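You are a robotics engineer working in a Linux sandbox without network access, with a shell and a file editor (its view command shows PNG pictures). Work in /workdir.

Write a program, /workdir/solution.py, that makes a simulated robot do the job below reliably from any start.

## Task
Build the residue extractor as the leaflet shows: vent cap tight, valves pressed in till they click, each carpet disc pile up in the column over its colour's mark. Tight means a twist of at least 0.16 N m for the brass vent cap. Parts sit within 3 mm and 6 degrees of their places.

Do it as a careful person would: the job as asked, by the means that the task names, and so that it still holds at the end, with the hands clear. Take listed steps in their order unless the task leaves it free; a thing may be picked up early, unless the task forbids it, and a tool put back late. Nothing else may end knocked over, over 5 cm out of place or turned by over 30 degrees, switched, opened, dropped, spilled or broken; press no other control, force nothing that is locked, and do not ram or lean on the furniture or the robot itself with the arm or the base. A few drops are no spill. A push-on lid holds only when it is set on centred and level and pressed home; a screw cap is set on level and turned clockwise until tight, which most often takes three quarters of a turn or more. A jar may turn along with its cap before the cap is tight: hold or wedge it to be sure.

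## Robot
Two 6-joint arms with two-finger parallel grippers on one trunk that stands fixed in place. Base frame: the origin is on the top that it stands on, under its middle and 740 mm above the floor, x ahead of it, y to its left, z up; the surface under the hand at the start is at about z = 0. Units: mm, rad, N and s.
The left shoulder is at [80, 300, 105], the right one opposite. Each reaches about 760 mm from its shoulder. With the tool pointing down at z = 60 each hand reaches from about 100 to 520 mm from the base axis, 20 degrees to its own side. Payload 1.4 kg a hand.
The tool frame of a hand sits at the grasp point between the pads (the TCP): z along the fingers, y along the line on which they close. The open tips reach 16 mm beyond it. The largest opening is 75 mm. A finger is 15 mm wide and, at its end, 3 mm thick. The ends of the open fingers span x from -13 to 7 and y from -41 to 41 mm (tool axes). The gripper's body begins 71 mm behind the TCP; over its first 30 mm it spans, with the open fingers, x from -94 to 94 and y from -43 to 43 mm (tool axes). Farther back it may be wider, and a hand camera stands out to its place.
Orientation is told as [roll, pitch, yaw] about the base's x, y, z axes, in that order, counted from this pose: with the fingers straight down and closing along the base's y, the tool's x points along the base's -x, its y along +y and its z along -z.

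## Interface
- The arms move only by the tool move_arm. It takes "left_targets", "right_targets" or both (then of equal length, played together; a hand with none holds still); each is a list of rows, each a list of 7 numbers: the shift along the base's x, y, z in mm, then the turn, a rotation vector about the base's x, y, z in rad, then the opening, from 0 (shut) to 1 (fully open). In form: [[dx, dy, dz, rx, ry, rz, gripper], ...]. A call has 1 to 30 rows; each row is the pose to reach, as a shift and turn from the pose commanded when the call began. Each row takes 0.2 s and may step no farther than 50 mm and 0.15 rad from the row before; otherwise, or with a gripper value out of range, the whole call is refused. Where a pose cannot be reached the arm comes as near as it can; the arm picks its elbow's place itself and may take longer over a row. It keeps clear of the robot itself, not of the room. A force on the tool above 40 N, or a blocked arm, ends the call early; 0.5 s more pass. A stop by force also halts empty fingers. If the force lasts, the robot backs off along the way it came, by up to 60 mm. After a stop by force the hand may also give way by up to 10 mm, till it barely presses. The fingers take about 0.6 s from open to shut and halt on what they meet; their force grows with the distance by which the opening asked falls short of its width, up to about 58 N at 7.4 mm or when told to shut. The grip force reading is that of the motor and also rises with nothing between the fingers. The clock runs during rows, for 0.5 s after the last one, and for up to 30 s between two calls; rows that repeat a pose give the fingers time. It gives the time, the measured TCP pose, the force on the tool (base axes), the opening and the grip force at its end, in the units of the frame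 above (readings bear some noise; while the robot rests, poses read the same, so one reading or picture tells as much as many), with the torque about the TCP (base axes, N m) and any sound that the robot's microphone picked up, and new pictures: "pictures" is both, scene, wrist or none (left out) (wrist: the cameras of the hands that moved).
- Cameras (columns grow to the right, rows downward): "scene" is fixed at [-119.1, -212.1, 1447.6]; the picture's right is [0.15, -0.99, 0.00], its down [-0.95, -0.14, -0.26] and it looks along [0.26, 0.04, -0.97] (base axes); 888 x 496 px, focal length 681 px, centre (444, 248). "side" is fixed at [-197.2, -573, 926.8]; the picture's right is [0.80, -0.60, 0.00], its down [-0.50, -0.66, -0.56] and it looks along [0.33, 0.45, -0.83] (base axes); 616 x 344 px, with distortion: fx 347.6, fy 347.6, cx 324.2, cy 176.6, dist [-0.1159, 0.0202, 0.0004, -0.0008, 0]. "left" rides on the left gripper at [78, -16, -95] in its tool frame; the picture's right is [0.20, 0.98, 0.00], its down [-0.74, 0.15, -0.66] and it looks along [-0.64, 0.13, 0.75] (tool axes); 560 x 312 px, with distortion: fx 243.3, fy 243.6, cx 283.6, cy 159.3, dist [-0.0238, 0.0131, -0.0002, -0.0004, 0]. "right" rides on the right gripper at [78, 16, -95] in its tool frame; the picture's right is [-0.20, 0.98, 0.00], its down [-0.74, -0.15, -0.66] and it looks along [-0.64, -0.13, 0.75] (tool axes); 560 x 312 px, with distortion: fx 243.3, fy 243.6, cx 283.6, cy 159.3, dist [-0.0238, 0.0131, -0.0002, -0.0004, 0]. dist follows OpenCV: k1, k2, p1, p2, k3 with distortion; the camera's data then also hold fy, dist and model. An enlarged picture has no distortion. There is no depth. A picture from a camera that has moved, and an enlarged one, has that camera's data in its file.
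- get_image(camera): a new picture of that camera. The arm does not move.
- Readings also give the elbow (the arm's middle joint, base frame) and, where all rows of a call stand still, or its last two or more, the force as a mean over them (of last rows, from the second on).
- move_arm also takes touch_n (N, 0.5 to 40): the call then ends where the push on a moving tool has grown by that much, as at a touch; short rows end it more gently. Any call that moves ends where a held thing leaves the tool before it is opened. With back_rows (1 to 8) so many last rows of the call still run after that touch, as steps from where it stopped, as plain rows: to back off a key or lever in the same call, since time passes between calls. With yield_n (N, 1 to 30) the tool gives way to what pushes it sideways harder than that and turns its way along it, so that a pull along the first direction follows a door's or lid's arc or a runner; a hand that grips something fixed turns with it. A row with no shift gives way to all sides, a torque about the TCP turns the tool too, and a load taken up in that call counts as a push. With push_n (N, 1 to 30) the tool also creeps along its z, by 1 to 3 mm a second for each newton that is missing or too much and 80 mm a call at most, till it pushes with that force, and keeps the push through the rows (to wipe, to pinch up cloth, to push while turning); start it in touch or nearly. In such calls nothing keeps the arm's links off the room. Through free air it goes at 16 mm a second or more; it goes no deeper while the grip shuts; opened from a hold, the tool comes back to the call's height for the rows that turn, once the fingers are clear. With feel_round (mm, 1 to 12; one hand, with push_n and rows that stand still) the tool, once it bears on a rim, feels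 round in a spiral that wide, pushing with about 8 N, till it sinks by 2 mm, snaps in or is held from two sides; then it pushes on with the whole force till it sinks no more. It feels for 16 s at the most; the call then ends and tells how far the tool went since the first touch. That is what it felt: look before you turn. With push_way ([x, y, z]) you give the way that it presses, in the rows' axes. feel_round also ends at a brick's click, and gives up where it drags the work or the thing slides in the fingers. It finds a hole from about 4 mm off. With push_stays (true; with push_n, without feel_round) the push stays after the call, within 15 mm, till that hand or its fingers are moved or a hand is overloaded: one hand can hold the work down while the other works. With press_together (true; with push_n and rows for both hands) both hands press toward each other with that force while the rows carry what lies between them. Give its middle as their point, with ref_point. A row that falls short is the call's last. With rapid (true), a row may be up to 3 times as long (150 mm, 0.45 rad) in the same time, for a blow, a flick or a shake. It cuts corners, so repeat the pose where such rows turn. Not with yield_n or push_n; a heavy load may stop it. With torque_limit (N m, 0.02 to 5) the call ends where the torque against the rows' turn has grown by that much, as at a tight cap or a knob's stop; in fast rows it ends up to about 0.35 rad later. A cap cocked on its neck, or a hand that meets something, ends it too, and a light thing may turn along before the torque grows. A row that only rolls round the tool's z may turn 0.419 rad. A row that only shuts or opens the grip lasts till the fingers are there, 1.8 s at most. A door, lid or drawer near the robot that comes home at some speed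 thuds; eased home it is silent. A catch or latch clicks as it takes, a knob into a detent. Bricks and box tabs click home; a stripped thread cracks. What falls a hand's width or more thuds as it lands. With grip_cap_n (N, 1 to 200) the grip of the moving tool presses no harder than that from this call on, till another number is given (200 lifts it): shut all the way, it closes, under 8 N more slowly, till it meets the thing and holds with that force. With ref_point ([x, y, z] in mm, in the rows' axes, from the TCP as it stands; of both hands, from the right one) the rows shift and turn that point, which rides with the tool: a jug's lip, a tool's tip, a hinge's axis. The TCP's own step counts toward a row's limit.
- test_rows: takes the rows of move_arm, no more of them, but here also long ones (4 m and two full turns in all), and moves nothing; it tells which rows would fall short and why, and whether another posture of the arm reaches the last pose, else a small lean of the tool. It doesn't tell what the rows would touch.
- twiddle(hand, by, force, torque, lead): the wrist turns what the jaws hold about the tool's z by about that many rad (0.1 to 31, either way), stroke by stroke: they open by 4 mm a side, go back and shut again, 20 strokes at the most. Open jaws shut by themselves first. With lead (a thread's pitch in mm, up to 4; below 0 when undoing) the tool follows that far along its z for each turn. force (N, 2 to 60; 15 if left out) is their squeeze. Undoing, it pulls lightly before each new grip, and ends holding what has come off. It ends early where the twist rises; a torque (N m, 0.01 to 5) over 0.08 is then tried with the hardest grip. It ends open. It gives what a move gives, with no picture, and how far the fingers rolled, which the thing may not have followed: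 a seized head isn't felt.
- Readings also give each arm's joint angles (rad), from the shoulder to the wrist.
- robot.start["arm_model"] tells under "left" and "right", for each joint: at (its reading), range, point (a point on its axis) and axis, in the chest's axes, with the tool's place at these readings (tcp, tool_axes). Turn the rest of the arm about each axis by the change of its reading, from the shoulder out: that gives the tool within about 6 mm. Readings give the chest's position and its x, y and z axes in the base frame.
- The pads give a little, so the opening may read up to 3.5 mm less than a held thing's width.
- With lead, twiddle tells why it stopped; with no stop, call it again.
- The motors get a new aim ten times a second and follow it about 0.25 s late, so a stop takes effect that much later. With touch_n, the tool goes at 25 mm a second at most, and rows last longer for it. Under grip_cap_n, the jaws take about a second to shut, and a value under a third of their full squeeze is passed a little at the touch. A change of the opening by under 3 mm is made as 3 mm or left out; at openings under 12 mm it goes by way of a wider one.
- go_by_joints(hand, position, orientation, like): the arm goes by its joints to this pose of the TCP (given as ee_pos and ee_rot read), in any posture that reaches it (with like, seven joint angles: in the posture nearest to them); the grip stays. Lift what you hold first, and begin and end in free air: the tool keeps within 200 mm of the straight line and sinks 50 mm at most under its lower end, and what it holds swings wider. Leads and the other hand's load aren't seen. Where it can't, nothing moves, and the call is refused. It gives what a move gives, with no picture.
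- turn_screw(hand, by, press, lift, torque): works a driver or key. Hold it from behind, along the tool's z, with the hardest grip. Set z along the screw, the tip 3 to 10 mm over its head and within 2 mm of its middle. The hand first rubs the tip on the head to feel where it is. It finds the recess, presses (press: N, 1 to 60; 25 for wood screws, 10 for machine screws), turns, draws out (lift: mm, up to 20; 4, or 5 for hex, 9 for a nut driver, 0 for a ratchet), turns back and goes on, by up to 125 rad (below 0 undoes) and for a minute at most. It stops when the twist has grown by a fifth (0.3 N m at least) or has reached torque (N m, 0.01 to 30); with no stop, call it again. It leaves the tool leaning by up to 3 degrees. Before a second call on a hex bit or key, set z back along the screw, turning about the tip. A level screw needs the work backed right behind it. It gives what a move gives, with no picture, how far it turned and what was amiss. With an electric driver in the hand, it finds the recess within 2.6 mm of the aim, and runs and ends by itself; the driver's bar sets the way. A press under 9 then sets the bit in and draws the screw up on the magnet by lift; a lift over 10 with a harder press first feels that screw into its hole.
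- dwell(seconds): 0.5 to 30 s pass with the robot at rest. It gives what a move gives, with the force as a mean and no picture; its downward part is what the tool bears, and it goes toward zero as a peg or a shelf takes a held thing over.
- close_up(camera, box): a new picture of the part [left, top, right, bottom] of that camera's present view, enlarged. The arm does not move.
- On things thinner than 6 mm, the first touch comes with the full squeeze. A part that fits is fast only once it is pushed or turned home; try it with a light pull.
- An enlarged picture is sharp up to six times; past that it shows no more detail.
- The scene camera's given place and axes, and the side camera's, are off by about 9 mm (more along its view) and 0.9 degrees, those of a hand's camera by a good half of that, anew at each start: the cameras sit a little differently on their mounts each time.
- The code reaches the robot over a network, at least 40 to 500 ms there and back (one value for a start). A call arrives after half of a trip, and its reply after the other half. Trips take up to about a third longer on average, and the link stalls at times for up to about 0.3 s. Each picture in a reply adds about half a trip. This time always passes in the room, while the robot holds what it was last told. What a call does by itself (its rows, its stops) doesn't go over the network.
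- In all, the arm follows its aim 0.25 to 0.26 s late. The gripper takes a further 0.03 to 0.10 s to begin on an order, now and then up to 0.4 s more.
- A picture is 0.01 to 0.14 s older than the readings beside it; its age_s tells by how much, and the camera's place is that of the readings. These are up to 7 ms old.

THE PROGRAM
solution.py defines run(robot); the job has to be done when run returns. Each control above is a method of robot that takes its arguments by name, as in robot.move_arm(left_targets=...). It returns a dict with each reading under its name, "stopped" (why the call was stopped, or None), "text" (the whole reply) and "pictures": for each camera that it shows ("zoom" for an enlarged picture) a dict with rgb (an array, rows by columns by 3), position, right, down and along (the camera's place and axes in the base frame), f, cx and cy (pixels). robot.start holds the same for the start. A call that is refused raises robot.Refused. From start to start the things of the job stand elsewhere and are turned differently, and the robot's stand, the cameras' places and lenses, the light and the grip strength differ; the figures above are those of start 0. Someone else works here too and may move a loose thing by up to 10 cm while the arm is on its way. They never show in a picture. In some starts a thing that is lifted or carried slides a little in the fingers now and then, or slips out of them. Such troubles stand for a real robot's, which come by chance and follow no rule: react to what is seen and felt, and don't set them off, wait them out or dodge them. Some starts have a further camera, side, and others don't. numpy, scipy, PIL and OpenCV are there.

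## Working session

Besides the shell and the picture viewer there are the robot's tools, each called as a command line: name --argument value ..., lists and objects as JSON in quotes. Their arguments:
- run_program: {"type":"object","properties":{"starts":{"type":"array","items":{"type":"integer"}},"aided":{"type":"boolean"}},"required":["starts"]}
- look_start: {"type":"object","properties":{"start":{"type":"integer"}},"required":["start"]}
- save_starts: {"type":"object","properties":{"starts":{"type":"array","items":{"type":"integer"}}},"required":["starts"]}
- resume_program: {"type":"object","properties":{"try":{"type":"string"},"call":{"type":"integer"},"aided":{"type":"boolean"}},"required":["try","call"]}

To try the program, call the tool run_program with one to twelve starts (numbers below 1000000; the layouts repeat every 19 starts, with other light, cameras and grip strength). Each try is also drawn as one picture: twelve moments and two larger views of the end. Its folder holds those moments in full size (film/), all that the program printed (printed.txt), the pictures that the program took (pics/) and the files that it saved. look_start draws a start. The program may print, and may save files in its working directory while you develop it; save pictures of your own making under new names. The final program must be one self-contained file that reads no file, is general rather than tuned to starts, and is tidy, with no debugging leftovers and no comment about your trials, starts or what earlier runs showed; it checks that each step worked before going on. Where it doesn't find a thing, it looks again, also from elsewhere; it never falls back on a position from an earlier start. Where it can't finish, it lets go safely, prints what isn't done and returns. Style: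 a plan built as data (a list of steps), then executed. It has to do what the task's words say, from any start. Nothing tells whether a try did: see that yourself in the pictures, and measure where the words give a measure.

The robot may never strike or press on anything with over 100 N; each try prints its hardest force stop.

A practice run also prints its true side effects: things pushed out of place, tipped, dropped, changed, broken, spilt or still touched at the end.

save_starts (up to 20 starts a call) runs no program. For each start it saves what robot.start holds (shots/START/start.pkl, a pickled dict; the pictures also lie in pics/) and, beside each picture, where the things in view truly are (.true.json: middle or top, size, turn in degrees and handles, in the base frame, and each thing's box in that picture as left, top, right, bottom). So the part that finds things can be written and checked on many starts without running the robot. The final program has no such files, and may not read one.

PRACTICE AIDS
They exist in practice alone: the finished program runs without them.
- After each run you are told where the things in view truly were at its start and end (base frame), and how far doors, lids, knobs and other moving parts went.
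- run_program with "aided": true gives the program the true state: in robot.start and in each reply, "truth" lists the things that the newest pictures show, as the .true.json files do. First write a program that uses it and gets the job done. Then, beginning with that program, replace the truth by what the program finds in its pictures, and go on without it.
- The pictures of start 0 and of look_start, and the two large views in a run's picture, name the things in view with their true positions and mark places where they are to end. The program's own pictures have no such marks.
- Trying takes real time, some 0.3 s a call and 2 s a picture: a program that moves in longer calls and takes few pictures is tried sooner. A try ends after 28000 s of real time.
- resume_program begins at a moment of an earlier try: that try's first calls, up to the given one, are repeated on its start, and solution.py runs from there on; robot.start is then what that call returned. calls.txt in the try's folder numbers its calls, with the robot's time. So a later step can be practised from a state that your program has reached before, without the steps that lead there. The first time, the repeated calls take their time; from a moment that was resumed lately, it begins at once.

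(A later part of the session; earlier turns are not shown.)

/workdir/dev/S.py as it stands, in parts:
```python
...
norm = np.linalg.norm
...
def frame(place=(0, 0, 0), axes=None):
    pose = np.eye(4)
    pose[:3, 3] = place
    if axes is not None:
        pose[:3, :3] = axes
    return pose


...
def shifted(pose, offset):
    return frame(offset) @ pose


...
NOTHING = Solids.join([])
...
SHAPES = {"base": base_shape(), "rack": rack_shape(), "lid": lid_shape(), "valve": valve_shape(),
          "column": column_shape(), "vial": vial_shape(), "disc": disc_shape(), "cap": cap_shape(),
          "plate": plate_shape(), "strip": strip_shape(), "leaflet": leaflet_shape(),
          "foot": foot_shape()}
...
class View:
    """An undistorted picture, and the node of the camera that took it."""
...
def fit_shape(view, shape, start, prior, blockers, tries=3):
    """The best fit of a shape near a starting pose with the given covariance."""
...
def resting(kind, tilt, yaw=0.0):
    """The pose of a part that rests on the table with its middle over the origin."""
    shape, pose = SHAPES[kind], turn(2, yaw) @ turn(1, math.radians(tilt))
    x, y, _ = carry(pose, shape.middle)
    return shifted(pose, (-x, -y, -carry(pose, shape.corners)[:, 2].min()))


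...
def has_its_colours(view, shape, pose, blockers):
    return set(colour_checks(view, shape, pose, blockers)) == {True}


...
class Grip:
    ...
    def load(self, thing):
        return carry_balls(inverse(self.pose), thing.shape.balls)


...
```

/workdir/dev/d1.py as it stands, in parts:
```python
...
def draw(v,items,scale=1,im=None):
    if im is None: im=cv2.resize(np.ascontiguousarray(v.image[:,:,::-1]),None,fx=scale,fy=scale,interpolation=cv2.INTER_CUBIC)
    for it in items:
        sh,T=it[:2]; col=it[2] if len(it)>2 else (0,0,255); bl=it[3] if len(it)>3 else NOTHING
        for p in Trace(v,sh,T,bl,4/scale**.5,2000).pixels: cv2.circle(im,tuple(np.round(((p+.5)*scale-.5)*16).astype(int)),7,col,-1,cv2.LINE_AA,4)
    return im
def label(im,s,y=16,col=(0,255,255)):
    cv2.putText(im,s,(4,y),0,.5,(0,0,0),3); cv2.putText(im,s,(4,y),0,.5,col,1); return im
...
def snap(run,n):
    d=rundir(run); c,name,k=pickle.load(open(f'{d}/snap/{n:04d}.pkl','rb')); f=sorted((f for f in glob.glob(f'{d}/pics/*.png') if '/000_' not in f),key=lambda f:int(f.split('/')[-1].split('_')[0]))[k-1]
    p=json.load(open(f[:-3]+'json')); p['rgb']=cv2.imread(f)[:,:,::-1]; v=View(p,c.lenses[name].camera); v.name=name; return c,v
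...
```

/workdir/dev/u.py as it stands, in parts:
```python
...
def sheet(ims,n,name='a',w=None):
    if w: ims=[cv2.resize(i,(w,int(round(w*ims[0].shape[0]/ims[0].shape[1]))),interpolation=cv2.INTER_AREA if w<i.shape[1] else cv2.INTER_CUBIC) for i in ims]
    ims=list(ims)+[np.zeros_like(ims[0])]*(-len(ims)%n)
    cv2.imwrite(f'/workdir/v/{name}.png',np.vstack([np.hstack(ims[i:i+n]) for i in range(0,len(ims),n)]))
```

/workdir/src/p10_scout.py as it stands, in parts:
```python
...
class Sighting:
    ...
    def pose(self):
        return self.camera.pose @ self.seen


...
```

```bash
cd /workdir; sed -n 1,370p src/p13_fit.py
```

```text
# ---------------------------------------------------------------- assembling

HOVER, NEAR = 14.0, 3.0
USUAL_PUSH, HARDEST_PUSH = 22.0, 32.0
CAP_TWIST, CAP_SQUEEZE, MOST_STROKES = 0.26, 38, 20
MOST_LEAN = {"rack": 0.035, "lid": 0.035, "valve": 0.2, "disc": 0.2}


@dataclass(frozen=True)
class Seat:
    """Where a part goes: in at a point of the part in another seat, or of the base.

    The fingers let go at one depth under that point, and the part sits within a range of depths.
    """
    kind: str
    on: "Seat"
    entry: tuple
    let_go: float
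    depths: tuple
    snaps: bool = False
    pile: str = None

    def rests_on(self, other):
        return self == other or bool(self.on) and self.on.rests_on(other)


class Fitter:
    """Puts the parts into their seats and fastens them."""

    def __init__(self, scout):
        self.scout, self.cell, self.porter = scout, scout.cell, Porter(scout)
        self.filled, self.fastened, self.strays = {}, set(), {}
        self.entering, self.doubted = None, None

    def supports(self, seat):
        """The things under a seat, from the base upward."""
        return self.supports(seat.on) + [self.filled[seat.on]] if seat.on else self.cell.all_of("base")

    def entry(self, seat, depth=0.0):
        return self.supports(seat)[-1].pose @ frame(np.subtract(seat.entry, UP * depth))

    def placing(self, seat, thing):
        """How far a part is off the middle of its seat's mouth, how much it leans, and how deep it is in."""
        local = inverse(turned_like(seat.kind, self.entry(seat), thing.pose)) @ thing.pose
        at_mouth = carry(local, UP * np.clip(-local[2, 3], 0, 12))
        return norm(at_mouth[:2]), norm(rotation_vector(local[:3, :3])), -local[2, 3]

    def sits(self, seat, thing, depths):
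        aside, lean, depth = self.placing(seat, thing)
        return aside < 2.5 and lean < MOST_LEAN.get(thing.kind, 0.1) and depths[0] < depth < depths[1]

    def vacate(self, seat):
        for other in [other for other in self.filled if other.rests_on(seat)]:
            thing = self.filled.pop(other)
            self.fastened.discard(other)
            if other != seat:
                self.lose(other, thing)

    def candidates(self, seat):
        """The parts that could go into a seat; one that sits badly in it comes first."""
        things = self.cell.all_of(seat.kind)
        if seat.pile:
            names = name_piles([thing.pile for thing in things])
            things = [thing for thing, name in zip(things, names) if name == seat.pile]
        things = [thing for thing in things if thing not in self.filled.values()]
        return [thing for thing in things if thing.parent] or things

    def audit(self):
        """Looks, from the top down, whether the parts under a doubted seat still sit.
        A part that has left the fingers on its way into a seat is looked for there first."""
        while self.doubted in self.filled and not self.verify(self.doubted, self.filled[self.doubted]):
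            self.vacate(self.doubted)
            self.doubted = self.doubted.on
        if self.entering and self.entering.on in (None, *self.filled):
            self.recall(self.entering)
        self.entering, self.doubted = None, None

    def recall(self, seat):
        """Supposes a part to be in its seat after all, if it was lost sight of there and is not on the table."""
        thing = self.strays.get(seat)
        if thing in self.scout.lost:
            self.scout.lost.remove(thing)
            self.cell.things.append(thing)
            self.suppose(seat, thing, np.mean(seat.depths))

    def suppose(self, seat, thing, depth, play=math.inf):
        sigmas = [0.5, 0.5, 3, 0.04, 0.04, 0.01] if thing.small else [1, 1, 3, 0.015, 0.015, 0.01]
        thing.put(self.entry(seat, depth), np.minimum(sigmas, play), self.supports(seat)[-1])

    def lose(self, seat, thing):
        if thing in self.cell.things:
            self.scout.forget(thing)
            self.strays[seat] = thing

    def install(self, seat):
        """Makes one trip toward getting a part into a seat."""
        self.recall(seat)
        if not self.candidates(seat):
            self.scout.complete()
        things = self.candidates(seat)
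        if not things:
            raise Trouble(f"no {seat.kind} was found")
        if things[0].parent and self.verify(seat, things[0]):
            self.filled[seat] = things[0]
        if seat in self.filled or things[0] not in self.cell.things:
            return
        for hand in self.cell.hands:
            if any(norm((thing.centre - arm_root(hand.side))[:2]) < 150 for thing in things):
                self.cell.park(self.cell.other(hand))
        trip = Relay(self.cell, things, partial(self.berth_at, seat)).first_trip() or self.clearing_trip(things)
        with trip.hand.trying(trip.take.tool):
            self.porter.pick(trip)
        with trip.hand.trying(trip.put.tool):
            if trip.final:
                self.insert(trip.hand, seat, trip.put)
            else:
                self.porter.set_down(trip.hand, trip.put)

    def berth_at(self, seat, space, grips):
        """The ways to hold a part in its seat. The best have the wrist over it and its foot in sight."""
        poses = equivalents(seat.kind, self.entry(seat, seat.let_go))
        in_tank = max(0.0, carry(self.supports(seat)[0].pose, UP * TANK_RIM)[2] - self.entry(seat)[2, 3])
        prices = [[(3.0 if seat.snaps else 0.6) * max(0.0, (grip.lever / 240) ** 2 - 0.35)
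                   + 3.0 * (seat.snaps and grip.lean > 1.6) + 0.5 * max(0.0, 4.5 - grip.tips)]
                  for grip in grips]
        return Berth(space, grips, poses, prices, seat.let_go + HOVER + in_tank, (5.0, 2.5),
                     push=USUAL_PUSH * seat.snaps, fine=True)

    def clearing_trip(self, things):
        """A trip that takes a neighbour away from parts that cannot be got at."""
        def gap(other):
            return min(other.solids.clearance(carry_balls(thing.pose, thing.shape.balls), 90)
                       for thing in things if thing is not other)

        others = [other for other in self.cell.all_of(*HOLDS) if not other.parent and [other] != things]
        for other in sorted(others, key=gap)[:4]:
            trip = gap(other) < 90 and Relay(self.cell, [other], away=[thing.centre for thing in things]).first_trip()
            if trip:
                return trip
        for thing in things:
            self.scout.doubt(thing.centre, 40)
        raise Trouble(f"no way was found to bring a {things[0].kind} to its place")

    def watchers(self, hand, seat, stance, sights):
        """Brings the free hand's camera to look at a seat from the side, if it can from a new one;
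        names the cameras to use."""
        cell, helper, entry = self.cell, self.cell.other(hand), self.entry(seat)
        own = unit(hand.camera.pose[:3, 3] - entry[:3, 3])
        rim = hand.load.shape.balls[hand.load.shape.balls[:, 2] < 10, :3]
        targets = carry(entry, rim[::1 + len(rim) // 16] + UP * NEAR)
        tool = turned_like(seat.kind, self.entry(seat, -NEAR), hand.load.pose) @ inverse(hand.load.local)

        def preference(joints, ways):
            return 4 * (ways @ own) ** 2 + sum(5 * (ways @ sight) ** 4 for sight in sights)

        postures = [solve_joints(hand.side, tool), hand.joints, solve_joints(hand.side, stance.tool)]
        postures = [joints for joints in postures if np.isfinite(joints).all()]
        helping = cell.face(helper, targets, preference, postures)
        names = [hand.name, helper.name] if helping else [hand.name, *cell.fixed]
        sights.append(unit(cell.lenses[names[1]].eye - entry[:3, 3]))
        for name in names:
            cell.take_bearings(cell.picture(name))
        return names

    def look_at(self, names, seat, thing, margin=12.0):
        """Fits a part and what it goes into in enlarged pictures, and returns what was seen."""
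        points = np.vstack([thing.points, carry(self.entry(seat), [(16, 16, 0), (-16, -16, 0), (0, 0, -14)])])
        supports = self.supports(seat)
        return self.porter.look(names, [*supports[-2 if supports[-1].small else -1:], thing], points, margin)

    def look_afresh(self, hand, names, seat, thing, slide):
        """Looks at a part after it has touched its seat, which may have bent the arm and shifted it."""
        self.cell.filter.loosen(thing.slot, np.multiply(SLIDE, slide))
        hand.wrist.loosen()
        self.look_at(names, seat, thing, 16)
        return self.placing(seat, thing)

    def insert(self, hand, seat, stance):
        """Carries the load to its seat, steers it in under two cameras' eyes, and lets go."""
        cell, porter, thing, support = self.cell, self.porter, hand.load, self.supports(seat)[-1]
        porter.bring(hand, stance)
        cell.filter.loosen(support.slot, np.multiply(support.sigmas, 0.3 if support.parent else 0))
        sights = []
        names = self.watchers(hand, seat, stance, sights)
        self.check_load(hand, names, seat, stance)
        self.entering, self.strays[seat] = seat, thing
        if self.placing(seat, thing)[2] < -2 * HOVER:
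            porter.move_load(hand, self.entry(seat, -HOVER))
        for guess in (0, 0, 1.3, -1.3, 2.5, -2.5):
            if self.line_up(hand, names, seat, guess) and self.enter(hand, names, seat):
                break
            hand.take_aim()
            rise = 2 * NEAR + max(0.0, self.placing(seat, thing)[2])
            porter.move_load(hand, shifted(thing.pose, UP * rise), free=False)
            self.look_afresh(hand, names, seat, thing, 1.0)
            names = self.watchers(hand, seat, stance, sights)
            self.look_at(names, seat, thing)
            self.check_grip(hand, seat, stance)
        else:
            raise Trouble(f"the {seat.kind} would not go in")
        if seat.let_go > 5 and not seat.snaps:
            porter.move_load(hand, self.entry(seat, seat.let_go), free=False)
        porter.let_go(hand, stance)
        self.entering = None
        self.leave(hand, names, seat, thing, stance)

    def leave(self, hand, names, seat, thing, stance):
        """Draws the open hand off a part in its seat and, unless it has clicked, looks whether it sits."""
        clicked = seat in self.fastened
        if clicked:
            self.suppose(seat, thing, seat.let_go, 0.5)
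            self.filled[seat] = thing
        else:
            self.suppose(seat, thing, np.mean(seat.depths))
            self.filled.pop(seat, None)
        self.porter.withdraw(hand, max(stance.rise, 25))
        if not clicked and not self.verify(seat, thing, names):
            raise Trouble(f"the {seat.kind} does not sit right")
        self.filled[seat] = thing

    def check_load(self, hand, names, seat, stance):
        """Checks that the right part is in the hand, and that its seat is there."""
        thing, support = hand.load, self.supports(seat)[-1]
        seen = self.look_at(names, seat, thing, 25)
        if not {support, thing} <= seen:
            for each in self.cell.hands:
                each.wrist.loosen()
            self.cell.filter.loosen(thing.slot, np.multiply(SLIDE, 2))
            seen |= self.look_at(names, seat, thing, 50)
        if support not in seen:
            self.doubted = seat.on
            raise Trouble(f"the {support.kind} was not seen under the {seat.kind}")
        if thing not in seen:
            raise Trouble(f"the {seat.kind} has shifted in the fingers")
        if seat.pile:
            self.scout.note_pile(self.cell.zoom(hand.name, thing.points, 40), thing)
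            if thing not in self.candidates(seat):
                raise Trouble(f"the disc in the hand is not the {seat.pile} one")
        self.check_grip(hand, seat, stance)

    def check_grip(self, hand, seat, stance):
        """Checks that there is room for the hand as it now holds its load."""
        thing = hand.load
        goal = turned_like(seat.kind, self.entry(seat, seat.let_go), thing.pose)
        space = Space(self.cell, hand, postures=[self.cell.parking(self.cell.other(hand))])
        stance = replace(stance, tool=goal @ inverse(thing.local), rise=seat.let_go + NEAR)
        if crowding(space, stance, -0.5) == math.inf:
            raise Trouble(f"the {seat.kind} has slid too far in the fingers")

    def shoulder_swing(self, hand):
        """The twist of the load's foot for each mm that the shoulder alone raises it."""
        twist = joint_twists(hand.side, hand.joints, hand.load.pose[:3, 3])[:, 1]
        return twist / twist[2], 1 / twist[2]

    def line_up(self, hand, names, seat, guess):
        """Steers the load to just over its seat, from where the shoulder alone can lower it in, and tells
        whether it got there. The guess (mm) shifts that place in the direction that is least well seen."""
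        thing, swing_up, stuck = hand.load, self.shoulder_swing(hand)[0], 0
        spread = self.cell.filter.relation(thing, self.supports(seat)[-1], thing.pose[:3, 3])[1][:2, :2]
        vague = np.linalg.eigh(spread)[1][:, 1]
        offset = swing_up * NEAR + np.r_[vague * math.copysign(1, vague @ [1, 0.3]) * guess, np.zeros(4)]

        def miss():
            entry, foot = turned_like(seat.kind, self.entry(seat), thing.pose), thing.pose[:3, 3]
            return foot, twist_between(thing.pose, nudged(entry, offset, entry[:3, 3]), foot)

        tolerances = (0.35, 0.35, 1.3, 0.03, 0.03, 0.1) if thing.small else (0.35, 0.35, 1.3, 0.01, 0.01, 0.004)
        scales = (np.eye(6) - np.outer(swing_up - np.eye(6)[2], np.eye(6)[2])) / np.c_[tolerances].T
        for _ in range(6):
            stuck += not hand.steer(miss, scales)
            self.look_at(names, seat, thing)
            if stuck == 3 or np.abs(scales @ miss()[1]).max() < 1.4:
                break
        return np.abs(scales @ miss()[1]).max() < 5

    def enter(self, hand, names, seat):
        """Lowers the load into the mouth of its seat, pushes it on if it has to snap in, and tells whether it is in."""
        thing = hand.load
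        tips = Grip(inverse(thing.local), hand.load_width).tips
        drop = np.clip(tips, 2.0, min(seat.let_go + 1, 5.0)) - self.placing(seat, thing)[2]
        hand.dip(-max(drop, 1.0) * self.shoulder_swing(hand)[1])
        aside, lean, depth = self.look_afresh(hand, names, seat, thing, 0.5)
        if seat.snaps and depth > 0.3 and aside < 2.5 and lean < 0.15:
            if self.bear_down(hand, thing):
                self.fastened.add(seat)
                return True
            aside, lean, depth = self.look_afresh(hand, names, seat, thing, 1.0)
        return (depth > np.clip(tips - 2.5, 0.6, 2.0) and aside < min(3.5, 0.7 + 0.8 * depth)
                and lean < 1.2 * MOST_LEAN.get(thing.kind, 0.1))

    def bear_down(self, hand, thing):
        """Pushes a gripped part straight down with growing force, and tells whether it clicked.
        The push ends early if the part goes down too easily or off to the side."""
        cell, start, shift, force = self.cell, hand.pose, np.zeros(3), 0.0
        foot, cell.sounds = carry(inverse(start), thing.pose[:3, 3]), ""
        give = joint_twists(hand.side, hand.joints, start[:3, 3])[:3] @ hand.bias(hand.joints, UP, foot)
        with suppress(Trouble):
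            while force < HARDEST_PUSH and shift[2] > -8 - 0.8 * force and norm(shift[:2]) < 10:
                clicked, force = cell.heard_click(), force + min(3.0, 20 / norm(give))
                goal = solve_joints(hand.side, shifted(start, UP * (shift[2] - 1)))
                hand.glide([goal], hold=2, free=False, force=-UP * force, point=foot, relax=False)
                shift = carry(hand.pose, foot) - carry(start, foot)
                if clicked:
                    break
        hand.take_aim()
        return cell.heard_click()

    def press_home(self, seat):
        """Takes a fresh grip on a valve that stands in its port, and pushes till it clicks."""
        cell, porter, thing, grips = self.cell, self.porter, self.filled[seat], grips_of(seat.kind)
        options = []
        for hand in cell.hands:
            berth = self.berth_at(seat, Space(cell, hand, [thing], postures=[cell.parking(cell.other(hand))]), grips)
            options += [(berth.stance(index).cost + grips[index].cost, hand, grips[index], berth.stance(index))
                        for index in np.argsort(berth.costs)[:12]]
        cost, hand, grip, stance = min(options, key=lambda option: option[0])
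        if cost == math.inf:
            raise Trouble(f"no hand can press the {seat.kind}")
        with hand.trying(stance.tool):
            porter.reach(hand, thing, grip, stance)
            porter.pinch(hand, thing, grip, SQUEEZES[seat.kind])
            if self.bear_down(hand, thing):
                self.fastened.add(seat)
            hand.set_fingers(stance.opening)
            self.leave(hand, [hand.name], seat, thing, stance)
            if self.placing(seat, thing)[2] < seat.let_go - 0.6:
                raise Trouble(f"the {seat.kind} has not clicked")
        self.fastened.add(seat)

    def verify(self, seat, thing, names=(), depths=None):
        """Looks, if need be from other sides, whether a part sits in its seat.
        One that has sat there and cannot come out is trusted if it does not show."""
        cell, seen = self.cell, False
        firm = seat in self.filled and (not thing.small or seat.snaps and seat in self.fastened)
        for attempt in range(3 if names else 2):
            if attempt or not names:
                hand = self.scout.visit(thing.centre, thing.sights[-3:], from_aside if seat.pile else from_above)
                names = [hand.name] if hand else cell.fixed
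                cell.filter.loosen(thing.slot, [0.5, 0.5, 2, 0.02, 0.02, 0.005])
            if thing in self.look_at(names, seat, thing, 20):
                seen = True
                if self.sits(seat, thing, depths or seat.depths):
                    return True
        if not seen and not firm:
            self.lose(seat, thing)
        return firm and not seen

    def best_stroke(self, cap):
        """The hand, grip and turns of the cap (clockwise) for the longest stroke with little lean."""
        cell, best = self.cell, (-math.inf, None, None, None)
        angles = np.arange(0, -4 * np.pi, -np.pi / 24)
        spins = np.array([turn(2, angle) for angle in angles])
        for grip, hand in itertools.product(sorted(grips_of("cap"), key=lambda grip: grip.lean), cell.hands):
            penalty = 2 * grip.lean + grip.cost
            if grip.lean > 1 or 3.3 - penalty < best[0]:
                continue
            space = Space(cell, hand, [cap], postures=[cell.parking(cell.other(hand))])
            tools = frame(cap.pose[:3, 3]) @ spins @ grip.pose
            joints, above = (solve_joints(hand.side, shifted(tools, UP * height)) for height in (0, 25))
            good = (joint_room(joints) > 0.2) & (joint_room(above) > 0.05)
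            good[good] = [space.clearance(each, grip.width + 14) > 3 for each in joints[good]]
            for first in np.flatnonzero(good[:48]):
                count = min(26, int(np.argmin(np.r_[good[first:], False])))
                score = count * np.pi / 24 - penalty - posture_cost(hand, joints[first:first + count]).mean()
                if count > 4 and score > best[0]:
                    best = (score, hand, grip, spins[first:first + count])
        if not best[1]:
            raise Trouble("no hand can turn the cap")
        return best[1:]
```

```bash
cd /workdir/dev; grep -n "TROUBLE\|Trouble\|pick \|pinch\|reach \|centre_on\|insert \|set_down" ../runs/033_start321/out.txt | tail -16 | cut -c1-200; echo; sed -n 1460,1500p ../runs/033_start321/out.txt | cut -c1-200; echo; grep -n "pick \|pinch\|reach \|centre_on\|insert \|set_down" ../runs/032_start302/out.txt | tail -12 | cut -c1-200;  echo; grep -n "pick \|pinch\|reach \|centre_on\|insert \|set_down" ../runs/030_start283/out.txt | tail -8 | cut -c1-200; time GAP=-3 python t50.py 033_start321 032_start302 | cut -c1-1200
```

```text
1338:[1378 1709s]   insert right <Seat> <Stance>
1398:[1421 1768s]     pinch 19.80 of 19.50 F 14.30
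1399:[1422 1769s]   insert right <Seat> <Stance>
1458:[1469 1836s]   TROUBLE the right arm did not get where it was sent
1478:[1491 1873s]     pinch 0.00 of 19.50 F 38.60
1479:[1491 1873s]   TROUBLE the fingers did not close on the disc as they should
1503:[1506 1894s]   TROUBLE no way was found to bring a disc to its place
1517:[1514 1914s]   TROUBLE no way was found to bring a disc to its place
1531:[1522 1932s]   TROUBLE no way was found to bring a disc to its place
1545:[1530 1951s]   TROUBLE no way was found to bring a disc to its place
1559:[1538 1969s]   TROUBLE no way was found to bring a disc to its place
1573:[1546 1988s]   TROUBLE no way was found to bring a disc to its place
1587:[1554 2007s]   TROUBLE no way was found to bring a disc to its place
1601:[1562 2025s]   TROUBLE no way was found to bring a disc to its place
1615:[1570 2044s]   TROUBLE no way was found to bring a disc to its place
1629:[1578 2063s]   TROUBLE no way was found to bring a disc to its place

[1469 1836s]   recover 0
[1470 1837s]   back_off left
[1471 1838s]   doubt [ 726.33 -340.14   66.22] 40
[1471 1838s]   back_off right
[1473 1844s]   complete
[1473 1844s]   visit [ 725.01 -336.08   13.85] [[-202.98  138.02   81.77]]
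[1475 1850s]   face right <(5, 3)> <function> -> True
[1475 1850s]   inspect right
[1476 1850s]       fit right strip m 0.62/0.63 n 171 sur 1 0.9px [-0.  -0.9 -0.4  0.   0.  -0.2]
[1476 1850s]   confirm right disc@[725,-336,14]
[1477 1850s]       fit right disc m 0.62/0.64 n 142 sur 1 5.3px [ 0.4 -0.1 -0.4  0.3 -0.8 -0.1]
[1477 1850s]   PICK right disc@[725,-336,14] final lean 52 h 11.50 cost 3.52 0.34
[1479 1859s]   recheck right disc@[725,-336,14]
[1480 1859s]       fit right strip m 0.63/0.64 n 178 sur 2 2.6px [-0.8  0.4 -0.5  0.2  0.2 -0. ]
[1480 1859s]   confirm right disc@[725,-336,14] 0.48
[1481 1859s]       fit right disc m 0.62/0.63 n 252 sur 2 6.7px [-0.3 -0.2 -0.3 -0.4  1.3  0.4]
[1483 1862s]       fit right disc m 0.72/0.74 n 251 sur 3 8.2px [-0.5  1.2  0.4 -1.  -0.7 -0. ]
[1490 1870s]     steer [-3.5  1.4  0.7] [-0.2  0.3 -0.3] -> [2.  1.1 1.1] in 7
[1491 1873s]     pinch 0.00 of 19.50 F 38.60
[1491 1873s]   TROUBLE the fingers did not close on the disc as they should
[1491 1873s] ===== put the green disc into its column cpu 199.10
[1491 1873s]   recover 0
[1492 1874s]   back_off left
[1493 1875s]   doubt [ 715.77 -335.33   31.6 ] 40
[1494 1876s]   back_off right
[1497 1884s]   complete
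[1497 1884s]   visit [ 724.89 -336.09   13.76] [[-115.05   44.62   20.33]]
[1499 1890s]   face right <(5, 3)> <function> -> True
[1499 1890s]   inspect right
[1500 1890s]       fit right strip m 0.62/0.64 n 175 sur 1 0.9px [ 0.5  0.2 -0.2  0.1 -0.  -0. ]
[1500 1890s]   confirm right disc@[725,-336,14]
[1501 1890s]       NOFIT right disc m 0.13/0.23 n 138 sur 4 5.3px [-0.6 -1.8 -1.2  0.   0.2 -0.2]
[1501 1890s]   forget disc@[725,-336,14]
[1501 1890s]   examine right [ 724.9  -336.11   13.76]
[1502 1890s]     sightings disc0.65@[736,-332] disc0.37@[736,-335]
[1502 1890s]   visit [ 735.95 -331.85   11.41] [[-106.43   70.96  235.09] [-95.37  75.2  232.74]]
[1504 1894s]   face right <(5, 3)> <function> -> True
[1504 1894s]   inspect right
[1505 1894s]       fit right strip m 0.65/0.64 n 162 sur 1 0.8px [-0.3  0.2  0.9  0.  -0.  -0. ]
[1505 1894s]   confirm right disc@[736,-332,11]
[1506 1894s]       fit right disc m 0.67/0.70 n 151 sur 5 4.1px [ 1.5 -1.5 -2.4 -1.9  2.4 -1.8]

1074:[1084 1696s]     pinch 28.50 of 28.80 F 17.60
1075:[1085 1697s]   insert right <Seat> <Stance>
1124:[1122 1761s]     pinch 27.90 of 28.80 F 16.10
1125:[1123 1763s]   insert right <Seat> <Stance>
1170:[1196 1840s]     pinch 28.20 of 28.80 F 16.90
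1171:[1197 1842s]   insert right <Seat> <Stance>
1253:[1270 1968s]     pinch 20.20 of 19.50 F 6.60
1254:[1271 1970s]   insert right <Seat> <Stance>
1306:[1312 2032s]     pinch 20.20 of 19.50 F 6.10
1307:[1313 2033s]   insert right <Seat> <Stance>
1362:[1352 2096s]     pinch 19.80 of 19.50 F 14.20
1363:[1353 2098s]   insert right <Seat> <Stance>

1217:[1248 1531s]     pinch 28.40 of 28.80 F 18.50
1218:[1249 1533s]   insert right <Seat> <Stance>
1278:[1295 1600s]     pinch 19.80 of 19.50 F 12.10
1279:[1296 1602s]   insert right <Seat> <Stance>
1322:[1332 1656s]     pinch 19.80 of 19.50 F 13.00
1323:[1333 1658s]   insert right <Seat> <Stance>
1377:[1373 1716s]     pinch 19.80 of 19.50 F 12.00
1378:[1374 1717s]   insert right <Seat> <Stance>
033_start321 L17 trips 21 tests 35 cpu 26 capR24:0.0+0.0 stroke18 [R24:0.0] racR24:0.0+0.0 viaR16:0.0+0.1 viaR24:0.0+0.2 viaR24:0.2+0.4 viaR~64:1.6+0.7 viaR24:0.0+0.2 lidR40:0.0+0.0 valL72:0.1+1.8 valR72:0.6+1.7 valR80:0.3+2.1 valR~96:1.0+0.1 valR56:0.1+1.0 colR32:0.0+0.0 colR48:0.0+0.8 colR32:0.0+0.2 colR72:0.1+2.3 disR40:0.1+2.3 disR24:0.0+1.9 disR24:0.1+2.0 disR52:2.3+0.3
032_start302 L17 trips 22 tests 66 cpu 34 capR24:0.0+0.0 stroke18 [R24:0.0] racR24:0.0+0.0 viaR16:0.0+0.1 viaR24:0.0+0.2 viaR24:0.1+0.4 viaR~64:1.1+0.7 viaR24:0.0+0.2 lidR40:0.0+0.0 valL72:0.1+1.8 valR80:0.0+2.1 valR88:0.3+2.4 valR~96:0.6+0.0 valR56:0.1+1.0 colR32:0.0+0.0 colR48:0.0+0.8 colR32:0.0+0.2 colR72:0.1+2.3 disR40:0.1+2.3 disR24:0.0+1.9 disR24:0.1+2.0 disR~136:0.0+1.6 disR72:0.0+3.7
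real	0m35.024s
user	1m0.207s
sys	0m0.354s
```

```bash
cd /workdir/dev; for r in 033_start321 030_start283; do n=$(grep -n "TROUBLE the vial is no longer" ../runs/$r/out.txt | head -1 | cut -d: -f1); sed -n "$((n-14)),$((n+1))p" ../runs/$r/out.txt | cut -c1-180; echo ...; sed -n "$((n+2)),$((n+70))p" ../runs/$r/out.txt | grep -A12 "PICK" | head -16 | cut -c1-180; echo; done; sed -n 144,183p ../src/p9_cell.py; grep -n "def fit_shape" -A62 ../src/p4_vision.py
```

```text
[541 796s]       fit left rack m 0.54/0.56 n 124 sur 1 3.5px [ 0.1 -0.3  0.1 -0.   0.1  0.1]
[541 796s]       fit left vial m 0.70/0.71 n 154 sur 0 3.4px [ 0.1 -0.1 -0.1  0.1 -0.2  0. ]
[541 796s]     placing vial aside 0.09 lean 0.29 depth 21.69 seen [rack vial]
[541 796s]   verify <Seat> vial@[433,-240,48] [right left] -> True
[541 796s] ===== put vial 4 into the rack cpu 122.50
[549 796s]   PICK right vial@[755,-435,28] to T[340. -60.   0.]z[0. 0. 1.] lean 64 h 50 cost 1.42 0.73
[554 816s]   recheck right vial@[755,-435,28]
[555 816s]   confirm right vial@[755,-435,28] 0.48
[556 816s]       NOFIT right vial m 0.39/0.42 n 262 sur 3 4.4px [ 0.5  2.   1.9 -0.1 -0.9 -0.2]
[556 816s]   forget vial@[755,-435,28]
[556 816s]   examine right [ 755.16 -434.99   27.99]
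[557 816s]     sightings vial0.42@[755,-433]
[557 816s]   sweep right <(3156,)>
[559 816s]     sightings vial0.45@[756,-433]
[559 816s]   TROUBLE the vial is no longer where it was
[559 816s] ===== put vial 4 into the rack cpu 127.87
...
[600 852s]   PICK right vial@[755,-435,28] to T[ 360. -380.    0.]z[0. 0. 1.] lean 56 h 45 cost 2.89 0.00
[602 864s]   recheck right vial@[755,-435,28]
[603 864s]   confirm right vial@[755,-435,28] 0.48
[604 864s]       NOFIT right vial m 0.42/0.45 n 292 sur 4 3.5px [ 0.4 -0.7  2.  -0.7 -0.8 -0.3]
[604 864s]   forget vial@[755,-435,28]
[604 864s]   examine right [ 755.13 -434.97   28.  ]
[605 864s]     sightings vial0.44@[756,-436]
[607 867s]       fit right vial m 0.52/0.52 n 277 sur 1 3.7px [ 0.8  0.9  1.2 -0.3 -0.4  0. ]
[609 869s]     steer [ 2.9 -0.2  2.8] [-0.2 -0.8 -0.1] -> [ 0.6  0.1 -0.5] in 2
[610 872s]     pinch 21.10 of 22 F 7.90
[611 873s]   set_down right <Stance>
[614 880s]       group 2 m 0.60 n 142 sur 1 [-1.9  0.7 -4.2  0.1  0.5  0. ]
[614 880s]       fit right base m 0.60/0.69 n 122 sur 1 1.7px [-0.5  0.2 -0.8  0.1  0.1  0. ]
--
[619 886s]   PICK right vial@[363,-379,28] final lean 24 h 45 cost 0.00 0.20
[621 890s]   recheck right vial@[363,-379,28]

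[528 789s]       fit right vial m 0.55/0.58 n 154 sur 2 3.7px [ 0.6 -0.2 -0.6  1.6 -0.9 -0. ]
[528 789s]       NOFIT left rack m 0.37/0.40 n 350 sur 2 3.2px [ 0.1 -0.  -0.6 -0.  -0.1 -0. ]
[528 789s]       fit left vial m 0.40/0.41 n 148 sur 2 3.1px [-0.1 -0.  -1.2 -0.1  0.1  0. ]
[528 789s]     placing vial aside 0.68 lean 1.41 depth 22.14 seen [vial rack]
[528 789s]   verify <Seat> vial@[433,-241,47] [right left] -> True
[528 789s] ===== put vial 4 into the rack cpu 111.46
[539 789s]   PICK right vial@[755,-437,28] to T[360. -20.   0.]z[0. 0. 1.] lean 64 h 50 cost 1.11 0.76
[544 810s]   recheck right vial@[755,-437,28]
[545 810s]   confirm right vial@[755,-437,28] 0.48
[546 810s]       NOFIT right vial m 0.43/0.44 n 261 sur 1 4.1px [ 0.5  0.5  1.2 -0.4 -0.   0.1]
[546 810s]   forget vial@[755,-437,28]
[546 810s]   examine right [ 754.67 -436.8    28.02]
[547 810s]     sightings vial0.41@[756,-436]
[547 810s]   sweep right <(3156,)>
[549 810s]   TROUBLE the vial is no longer where it was
[549 810s] ===== put vial 4 into the rack cpu 117.71
...
[591 839s]   PICK right vial@[755,-436,28] to T[360. -20.   0.]z[0. 0. 1.] lean 64 h 50 cost 3.41 0.76
[593 851s]   recheck right vial@[755,-436,28]
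[594 851s]   confirm right vial@[755,-436,28] 0.48
[595 851s]       fit right vial m 0.50/0.51 n 263 sur 1 4.4px [-0.5 -1.4  0.9  0.   0.3 -0.1]
[597 854s]       fit right vial m 0.50/0.53 n 270 sur 5 3.5px [ 1.1  2.   1.2 -0.2 -0.9  0. ]
[599 857s]     steer [ 2.4  3.1 -0.2] [ 0.1 -0.8  0.2] -> [-0.2 -0.1 -1. ] in 2
[600 859s]     pinch 21.20 of 22 F 17.60
[601 861s]   set_down right <Stance>
[604 868s]       group 2 m 0.57 n 271 sur 4 [-0.4 -4.9 -1.2  0.1  0.1 -0.5]
[604 868s]       fit right lid m 0.49/0.39 n 313 sur 1 0.8px [ 0.2  1.3 -0.4  0.3 -0.   0.1]
[604 868s]       fit right leaflet m 0.65/0.75 n 259 sur 19 0.6px [ 1.1 -2.9  4.3  0.6 -0.2 -0.3]
[605 868s]       fit right vial m 0.50/0.51 n 242 sur 2 3.5px [ 1.1  0.3  0.7 -0.1 -1.6  0. ]
[608 874s]   confirm right vial@[361,-20,28] 0.48
--
[609 874s]   PICK right vial@[360,-22,28] final lean 24 h 45 cost 0.00 0.25
[611 879s]   recheck right vial@[360,-22,28]

    def fit(self, view, thing, doubt=0.0, start=None):
        prior = self.filter.relation(thing, view.camera, thing.centre)[1] + np.diag(np.square(doubt * DOUBT))
        return fit_shape(view, thing.shape, thing.pose if start is None else start, prior, self.blockers(view, [thing]))

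    def mistaken(self, view, thing, merit):
        """Moves a thing to a rival pose if it fits clearly better there.
        A disc in a cup is taken to be wedged only as long as its pile is seen to jut out."""
        starts, least = thing.rivals if merit < 0.62 else [], 0.5
        if thing.kind == "disc" and isinstance(thing.parent, Thing):
            flat, blockers = thing.parent.pose @ frame(UP * CUP_FLOOR), self.blockers(view, [thing])
            if jutting(view, flat, thing.pose, blockers) < 0.3:
                thing.put(flat, IN_CUP, thing.parent)
                return True
            starts, least = [start for start in starts if jutting(view, flat, start, blockers) > 0.8], 0.42
        fits = [(self.fit(view, thing, 1.0, start), start) for start in starts]
        fits = [(fit.merit, start) for fit, start in fits if fit.count >= 50 and fit.merit > max(merit + 0.1, least)]
        if fits:
            sigmas = IN_FINGERS if thing.held else IN_CUP if thing.parent else ON_TABLE
            thing.put(max(fits, key=lambda item: item[0])[1], sigmas, thing.parent)
        return bool(fits)

    def convinces(self, view, thing, fit, least):
        if fit.merit < max(least, LEAST_MERIT.get(thing.kind, 0.4)) or fit.surprise > 45:
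            return False
        if thing.kind == "disc":
            return fit.count >= 15 and all(colour_checks(view, thing.shape, fit.pose, self.blockers(view, [thing])))
        return fit.count >= 25

    def overrules(self, view, thing, wide, near):
        """Whether a wider search has found a thing clearly better, and elsewhere in the picture."""
        if (wide.merit < max(near.merit + (0.15 if near.merit > 0.5 else 0.07), 0.44)
                or thing.held and thing.small and not view.camera.parent):
            return False
        blockers = self.blockers(view, [thing])
        if thing.kind in COLOURFUL and not all(colour_checks(view, thing.shape, wide.pose, blockers)):
            return False
        apart = Trace(view, thing.shape, wide.pose, blockers).offset(near.pose @ inverse(wide.pose))
        return ((thing.small or wide.weakest > 0.35 and wide.count >= 60)
                and (apart > 0.7 or near.merit < 0.4 < wide.merit - 0.2))

234:def fit_shape(view, shape, start, prior, blockers, tries=3):
235-    """The best fit of a shape near a starting pose with the given covariance."""
236-    view = view.flattened if shape.roughness else view
237-    trace = Trace(view, shape, start, blockers)
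238-    if len(trace) < 12:
239-        return Fit(start)
240-    prior = prior + np.diag([1e-3] * 3 + [1e-7] * 3)
241-    coarse = max(1, round(shape.roughness * view.scale(trace.pivot)))
242-    twists, blur = rough_twists(trace, prior, tries, coarse)
243-    return max((refine(view, shape, start, prior, blockers, twist, blur, coarse) for twist in twists),
244-               key=lambda fit: fit.merit)
245-
246-
247-# ------------------------------------------------------------ Kalman filter
248-
249-class Filter:
250-    """The joint covariance of the errors of all nodes."""
251-
252-    def __init__(self):
253-        self.covariance, self.nodes = np.zeros((0, 0)), []
254-
255-    def enrol(self, node, count):
256-        size = len(self.covariance)
257-        self.covariance = np.pad(self.covariance, (0, count))
258-        self.nodes.append(node)
259-        return slice(size, size + count)
260-
261-    def fade(self, slot, sigmas, keep=0.0):
262-        """Keeps a share of what is known of some errors and renews the rest."""
263-        keep = np.broadcast_to(keep, len(sigmas))
264-        self.covariance[slot] *= keep[:, None]
265-        self.covariance[:, slot] *= keep
266-        self.covariance[slot, slot] += np.diag(np.square(sigmas) * (1 - keep ** 2))
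267-
268-    def loosen(self, slot, sigmas):
269-        self.covariance[slot, slot] += np.diag(np.square(sigmas))
270-
271-    def relation(self, node, camera, pivot):
272-        """How a node moves against a camera with the errors, and that covariance."""
273-        slopes = node.twists(pivot) - camera.twists(pivot)
274-        return slopes, slopes @ self.covariance @ slopes.T
275-
276-    def absorb(self, node, camera, shape, fit, slack=1.0):
277-        """Takes in a fit that began at the node's present pose; with slack it counts for less."""
278-        start, eye = node.pose, camera.pose
279-        pivot = carry(start, shape.middle)
280-        slopes, prior = self.relation(node, camera, pivot)
281-        sight = pivot - eye[:3, 3]
282-        blur = math.hypot(0.11, 0.6 * fit.grain) * slack
283-        floor = np.diag([blur ** 2] * 3 + [(1.2 * blur / fit.spread) ** 2] * 3)
284-        floor[:3, :3] += np.outer(sight, sight) * ((0.5 * blur / fit.spread) ** 2 + 0.005 ** 2)
285-        soften = np.linalg.inv(np.eye(6) + fit.information @ floor)
286-        information = soften @ fit.information
287-        gain = self.covariance @ slopes.T @ np.linalg.inv(np.eye(6) + information @ prior)
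288-        errors = gain @ soften @ (fit.information @ fit.twist + fit.pull)
289-        self.correct(errors)
290-        reached = twist_between(start, eye @ inverse(camera.pose) @ node.pose, pivot)
291-        self.correct(gain @ information @ (slopes @ errors - reached))
292-        self.covariance -= gain @ information @ slopes @ self.covariance
293-        self.covariance = (self.covariance + self.covariance.T) / 2
294-
295-    def correct(self, errors):
296-        for node in self.nodes:
```

```bash
cd /workdir/dev; grep -n "LEAST_MERIT\|SURE_MERIT\|^DOUBT\|^ON_TABLE" ../src/*.py | head; grep -n "def has_its_colours" -A14 ../src/*.py; grep -n "class Scout" -A40 ../src/p10_scout.py; grep -n "def forget" -A14 ../src/p10_scout.py; grep -n "def adopt" -A36 ../src/p10_scout.py; cat > t164.py <<'E'
from d1 import *
import io,contextlib
c,v0=snap('033_start321',556)
d='/workdir/runs/035_start340/pics'; P=np.array([759,-434,28.]); ims=[]
fs=sorted((int(f.split('_')[0]),f) for f in os.listdir(d) if f.endswith('zoom.png'))
for n,f in fs:
    p=json.load(open(f'{d}/{f[:-4]}.json'))
    if n<660 or norm(np.array(p['position'])-P)>170: continue
    p['rgb']=cv2.imread(f'{d}/{f}')[:,:,::-1]
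    cam=SimpleNamespace(pose=frame(np.array(p['position']),np.c_[p['right'],p['down'],p['along']]),parent=None)
    v=View(p,cam)
    start=shifted(resting('vial',0),P*[1,1,0]-[0,0,-12])
    fit=fit_shape(v,SHAPES['vial'],start,np.diag(np.square([6,8,12,.06,.06,.01])),NOTHING,8)
    fit=fit_shape(v,SHAPES['vial'],fit.pose,np.diag(np.square([2,2,2,.03,.03,.01])),NOTHING,3)
    print(n,np.round(p['position']),f'{fit.merit:.2f}',fit.count,fit.pose[:3,3].round(),has_its_colours(v,SHAPES['vial'],fit.pose,NOTHING))
    ims.append(label(cv2.resize(draw(v,[(SHAPES['vial'],fit.pose)]),(380,212)),f'{n} {fit.merit:.2f}'))
sheet(ims[::2][:20],5)
E
python t164.py | head -60
```

```text
../src/p10_scout.py:6:SURE_MERIT = 0.48
../src/p10_scout.py:90:    def adopt(self, sightings, least=SURE_MERIT):
../src/p10_scout.py:214:        self.confirm(hand.name, thing, SURE_MERIT)
../src/p12_work.py:105:        self.scout.confirm(hand.name, thing, SURE_MERIT)
../src/p9_cell.py:3:LEAST_MERIT = {"vial": 0.33, "base": 0.36, "plate": 0.36, "strip": 0.45, "lid": 0.35}
../src/p9_cell.py:4:DOUBT = np.array([4.0, 4.0, 4.0, 0.04, 0.04, 0.04])
../src/p9_cell.py:5:ON_TABLE = [3, 3, 0.25, 0.015, 0.015, 0.08]
../src/p9_cell.py:166:        if fit.merit < max(least, LEAST_MERIT.get(thing.kind, 0.4)) or fit.surprise > 45:
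../src/p6_search.py:162:def has_its_colours(view, shape, pose, blockers):
../src/p6_search.py-163-    return set(colour_checks(view, shape, pose, blockers)) == {True}
../src/p6_search.py-164-
../src/p6_search.py-165-
../src/p6_search.py-166-def jutting(view, flat, pose, blockers):
../src/p6_search.py-167-    """How much pile shows where a disc at some pose would jut out beyond one that lies flat.
../src/p6_search.py-168-    It is not a number if the view cannot tell."""
../src/p6_search.py-169-    rim = np.array([(radius * math.cos(angle), radius * math.sin(angle), z)
../src/p6_search.py-170-                    for radius, z in ((8.5, 11), (8.5, 9), (6.5, 11.5)) for angle in np.arange(0, 6.28, 0.13)])
../src/p6_search.py-171-    points = carry(pose, rim)
../src/p6_search.py-172-    points = points[~SHAPES["disc"].solids.moved(flat).grown(1.5).hide(2 * points - view.eye, view.eye)]
../src/p6_search.py-173-    top = colours_at(view, carry(flat, rim * [0.4, 0.4, 0] + UP * 12), blockers) / view.camera.white
../src/p6_search.py-174-    edge = colours_at(view, points, blockers) / view.camera.white if len(points) else []
../src/p6_search.py-175-    if len(top) < 10 or len(edge) < 5:
../src/p6_search.py-176-        return math.nan
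30:class Scout:
31-    """Searches the table, first with the fixed cameras and then with those of the hands."""
32-
33-    def __init__(self, cell):
34-        self.cell, self.leads, self.lost, self.looks = cell, [], [], np.zeros(len(SPOTS))
35-        self.unsettled = True
36-
37-    def missing(self, small=None):
38-        return [kind for kind, count in STOCK.items()
39-                if sum(not thing.suspect for thing in self.cell.all_of(kind)) < count
40-                and small in (None, kind in RESTING_TILTS)]
41-
42-    def is_taken(self, shape, pose, but=()):
43-        """Whether a shape at this pose would stand inside something else, but for some kinds of things."""
44-        balls = carry_balls(pose, shape.balls)
45-        balls[:, :3] = (balls[:, :3] + carry(pose, shape.middle)) / 2
46-        others = [thing.solids for thing in self.cell.things if thing.kind not in but]
47-        return Solids.join([STAND] + others).clearance(balls) < -1.5
48-
49-    def footing(self, kind, pose, eye):
50-        """A resting pose, raised onto any flat thing that lies under it, and its sigmas.
51-        A large part that was lost may have come down on a small one."""
52-        shape = SHAPES[kind]
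53-        if kind not in RESTING_TILTS:
54-            fallen = kind in HOLDS and any(thing.kind == kind for thing in self.lost)
55-            return pose, [5, 5, 4, 0.08, 0.08, 0.05] if fallen else [5, 5, 0.15, 0.002, 0.002, 0.05]
56-        centre = carry(pose, shape.middle)
57-        flats = Solids.join([thing.solids for thing in self.cell.all_of(*FLATS)])
58-        rise = (eye - centre) * SLAB / (eye - centre)[2]
59-        if flats.clearance(np.array([[*(centre + rise)[:2], SLAB - 4, 0]])) < 1.5:
60-            pose = shifted(pose, rise)
61-        if flats.clearance(np.array([[*centre[:2], 1.0, 0]])) < (14 if abs(pose[2, 2]) > 0.9 else shape.radius):
62-            return pose, [4, 4, 3.5, 0.22, 0.22, 0.15]
63-        return pose, [4, 4, 0.25, 0.015, 0.015, 0.1]
64-
65-    def sightings(self, view, kinds, spots):
66-        """What shows of these kinds of things near the spots."""
67-        blockers, found = self.cell.blockers(view, slack=10.0), []
68-        pixels, depths = view.project(spots + UP * 15)
69-        spots = spots[view.inside(pixels, -10) & (depths > 50) & (depths < view.focal / 0.3)]
70-        clear = spots[~blockers.hide(spots + UP * 24, view.eye)]
116:    def forget(self, thing):
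117-        """Gives up where a thing was thought to be; the search for it begins there."""
118-        self.cell.things.remove(thing)
119-        self.lost.append(thing)
120-        thing.misses, thing.visits, thing.pile, self.unsettled = 0, 0, None, True
121-        self.looks[norm(SPOTS[:, :2] - thing.centre[:2], axis=1) < 130] = 0
122-
123-    def doubt(self, point, reach):
124-        """Marks the loose things around a mishap for another look."""
125-        self.unsettled = True
126-        for thing in self.cell.all_of(*HOLDS):
127-            if not thing.parent and norm(thing.points[:, :2] - point[:2], axis=1).min() < reach:
128-                thing.sights, thing.visits = thing.sights[-1:], 0
129-
130-    def overview(self, view):
90:    def adopt(self, sightings, least=SURE_MERIT):
91-        """Takes the best sightings for what is missing, and keeps the weaker ones as leads."""
92-        cell, adopted = self.cell, []
93-        for sighting in sorted(sightings, key=lambda s: (s.kind in ("strip", "vial"), -s.merit)):
94-            kind, shape = sighting.kind, SHAPES[sighting.kind]
95-            if self.is_taken(shape, sighting.pose, FLATS) or self.is_taken(shape, sighting.start):
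96-                continue
97-            if sighting.merit < least or kind not in self.missing():
98-                self.leads.append((sighting.merit, kind, carry(sighting.pose, shape.middle)))
99-                continue
100-            sigmas = [30, 30, *sighting.sigmas[2:]]
101-            thing = next((thing for thing in self.lost if thing.kind == kind), None)
102-            if thing:
103-                self.lost.remove(thing)
104-                thing.put(sighting.start, sigmas)
105-            else:
106-                thing = Thing(cell.filter, kind, sighting.start, sigmas)
107-            fit = replace(sighting.fit, twist=twist_between(thing.pose, sighting.pose, thing.centre))
108-            cell.filter.absorb(thing, sighting.camera, shape, fit)
109-            thing.sights = [sighting.camera.pose[:3, 3] - thing.centre]
110-            cell.things.append(thing)
111-            adopted.append(thing)
112-            if len(cell.all_of(kind)) > STOCK[kind]:
113-                cell.things.remove(next(other for other in cell.all_of(kind) if other.suspect))
114-        return adopted
115-
116-    def forget(self, thing):
117-        """Gives up where a thing was thought to be; the search for it begins there."""
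118-        self.cell.things.remove(thing)
119-        self.lost.append(thing)
120-        thing.misses, thing.visits, thing.pile, self.unsettled = 0, 0, None, True
121-        self.looks[norm(SPOTS[:, :2] - thing.centre[:2], axis=1) < 130] = 0
122-
123-    def doubt(self, point, reach):
124-        """Marks the loose things around a mishap for another look."""
125-        self.unsettled = True
126-        for thing in self.cell.all_of(*HOLDS):Traceback (most recent call last):
  File "/workdir/dev/t164.py", line 15, in <module>
    print(n,np.round(p['position']),f'{fit.merit:.2f}',fit.count,fit.pose[:3,3].round(),has_its_colours(v,SHAPES['vial'],fit.pose,NOTHING))
                                                                                        ~~~~~~~~~~~~~~~^^^^^^^^^^^^^^^^^^^^^^^^^^^^^^^^^^^
  File "/workdir/dev/S.py", line 1199, in has_its_colours
    return set(colour_checks(view, shape, pose, blockers)) == {True}
               ~~~~~~~~~~~~~^^^^^^^^^^^^^^^^^^^^^^^^^^^^^
  File "/workdir/dev/S.py", line 1194, in colour_checks
    colours = patch_colours(view, shape, pose, blockers)
  File "/workdir/dev/S.py", line 1182, in patch_colours
    light = view.camera.white * (np.median(table.mean(1)) if len(table) > 4 else np.median(view.smooth[::8, ::8]))
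            ^^^^^^^^^^^^^^^^^
AttributeError: 'types.SimpleNamespace' object has no attribute 'white'
```

```bash
cd /workdir/dev; sed -i 's/,parent=None)/,parent=None,white=np.ones(3))/' t164.py; python t164.py | head -60
```

```text
688 [ 634. -379.   60.] 0.43 211 [ 761. -433.   11.] True
689 [ 634. -379.   60.] 0.43 154 [ 759. -432.   11.] True
691 [ 634. -379.   60.] 0.47 117 [ 759. -432.   11.] True
730 [ 681. -326.   86.] 0.40 289 [ 761. -434.   12.] True
731 [ 681. -326.   86.] 0.41 221 [ 762. -434.   12.] True
733 [ 681. -326.   86.] 0.41 166 [ 762. -434.   12.] True
772 [ 626. -416.   66.] 0.37 252 [ 760. -434.   12.] True
773 [ 626. -416.   66.] 0.40 184 [ 760. -434.   12.] True
775 [ 626. -416.   66.] 0.41 139 [ 759. -434.   12.] True
813 [ 632. -405.   74.] 0.40 255 [ 761. -434.    9.] True
814 [ 632. -405.   74.] 0.43 188 [ 761. -433.    9.] True
816 [ 632. -405.   74.] 0.40 144 [ 761. -433.    9.] True
854 [ 656. -350.   61.] 0.46 272 [ 758. -430.   11.] True
855 [ 656. -350.   61.] 0.44 181 [ 757. -430.   12.] True
857 [ 656. -350.   61.] 0.44 114 [ 757. -429.   12.] True
895 [ 717. -307.   78.] 0.36 237 [ 782. -430.   20.] True
896 [ 717. -307.   78.] 0.40 205 [ 761. -434.   11.] True
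898 [ 717. -307.   77.] 0.34 138 [ 762. -440.   11.] True
940 [ 641. -488.   69.] 0.45 224 [ 762. -435.   10.] True
941 [ 641. -488.   69.] 0.47 161 [ 762. -435.   10.] True
943 [ 635. -486.   26.] 0.54 274 [ 760. -434.   12.] True
969 [ 652. -348.   81.] 0.37 265 [ 767. -439.   20.] True
970 [ 652. -348.   81.] 0.40 219 [ 768. -440.   11.] True
972 [ 652. -348.   81.] 0.45 133 [ 770. -441.   19.] True
1012 [ 629. -418.   71.] 0.46 276 [ 758. -433.   12.] True
1013 [ 629. -418.   71.] 0.47 156 [ 758. -433.   12.] True
1015 [ 629. -418.   71.] 0.50 118 [ 758. -433.   11.] True
1054 [ 631. -408.   70.] 0.42 274 [ 759. -433.   10.] True
1055 [ 631. -408.   70.] 0.43 154 [ 760. -433.    9.] True
1057 [ 631. -408.   70.] 0.47 115 [ 759. -432.    9.] True
1096 [ 717. -305.   75.] 0.33 268 [ 762. -437.   13.] True
1097 [ 717. -305.   75.] 0.33 200 [ 763. -442.   11.] True
1099 [ 717. -305.   75.] 0.39 159 [ 760. -432.   12.] True
1138 [ 657. -350.   63.] 0.41 268 [ 757. -430.   12.] True
1139 [ 657. -350.   63.] 0.42 180 [ 757. -430.   12.] True
1141 [ 657. -350.   63.] 0.44 112 [ 758. -430.   12.] True
```

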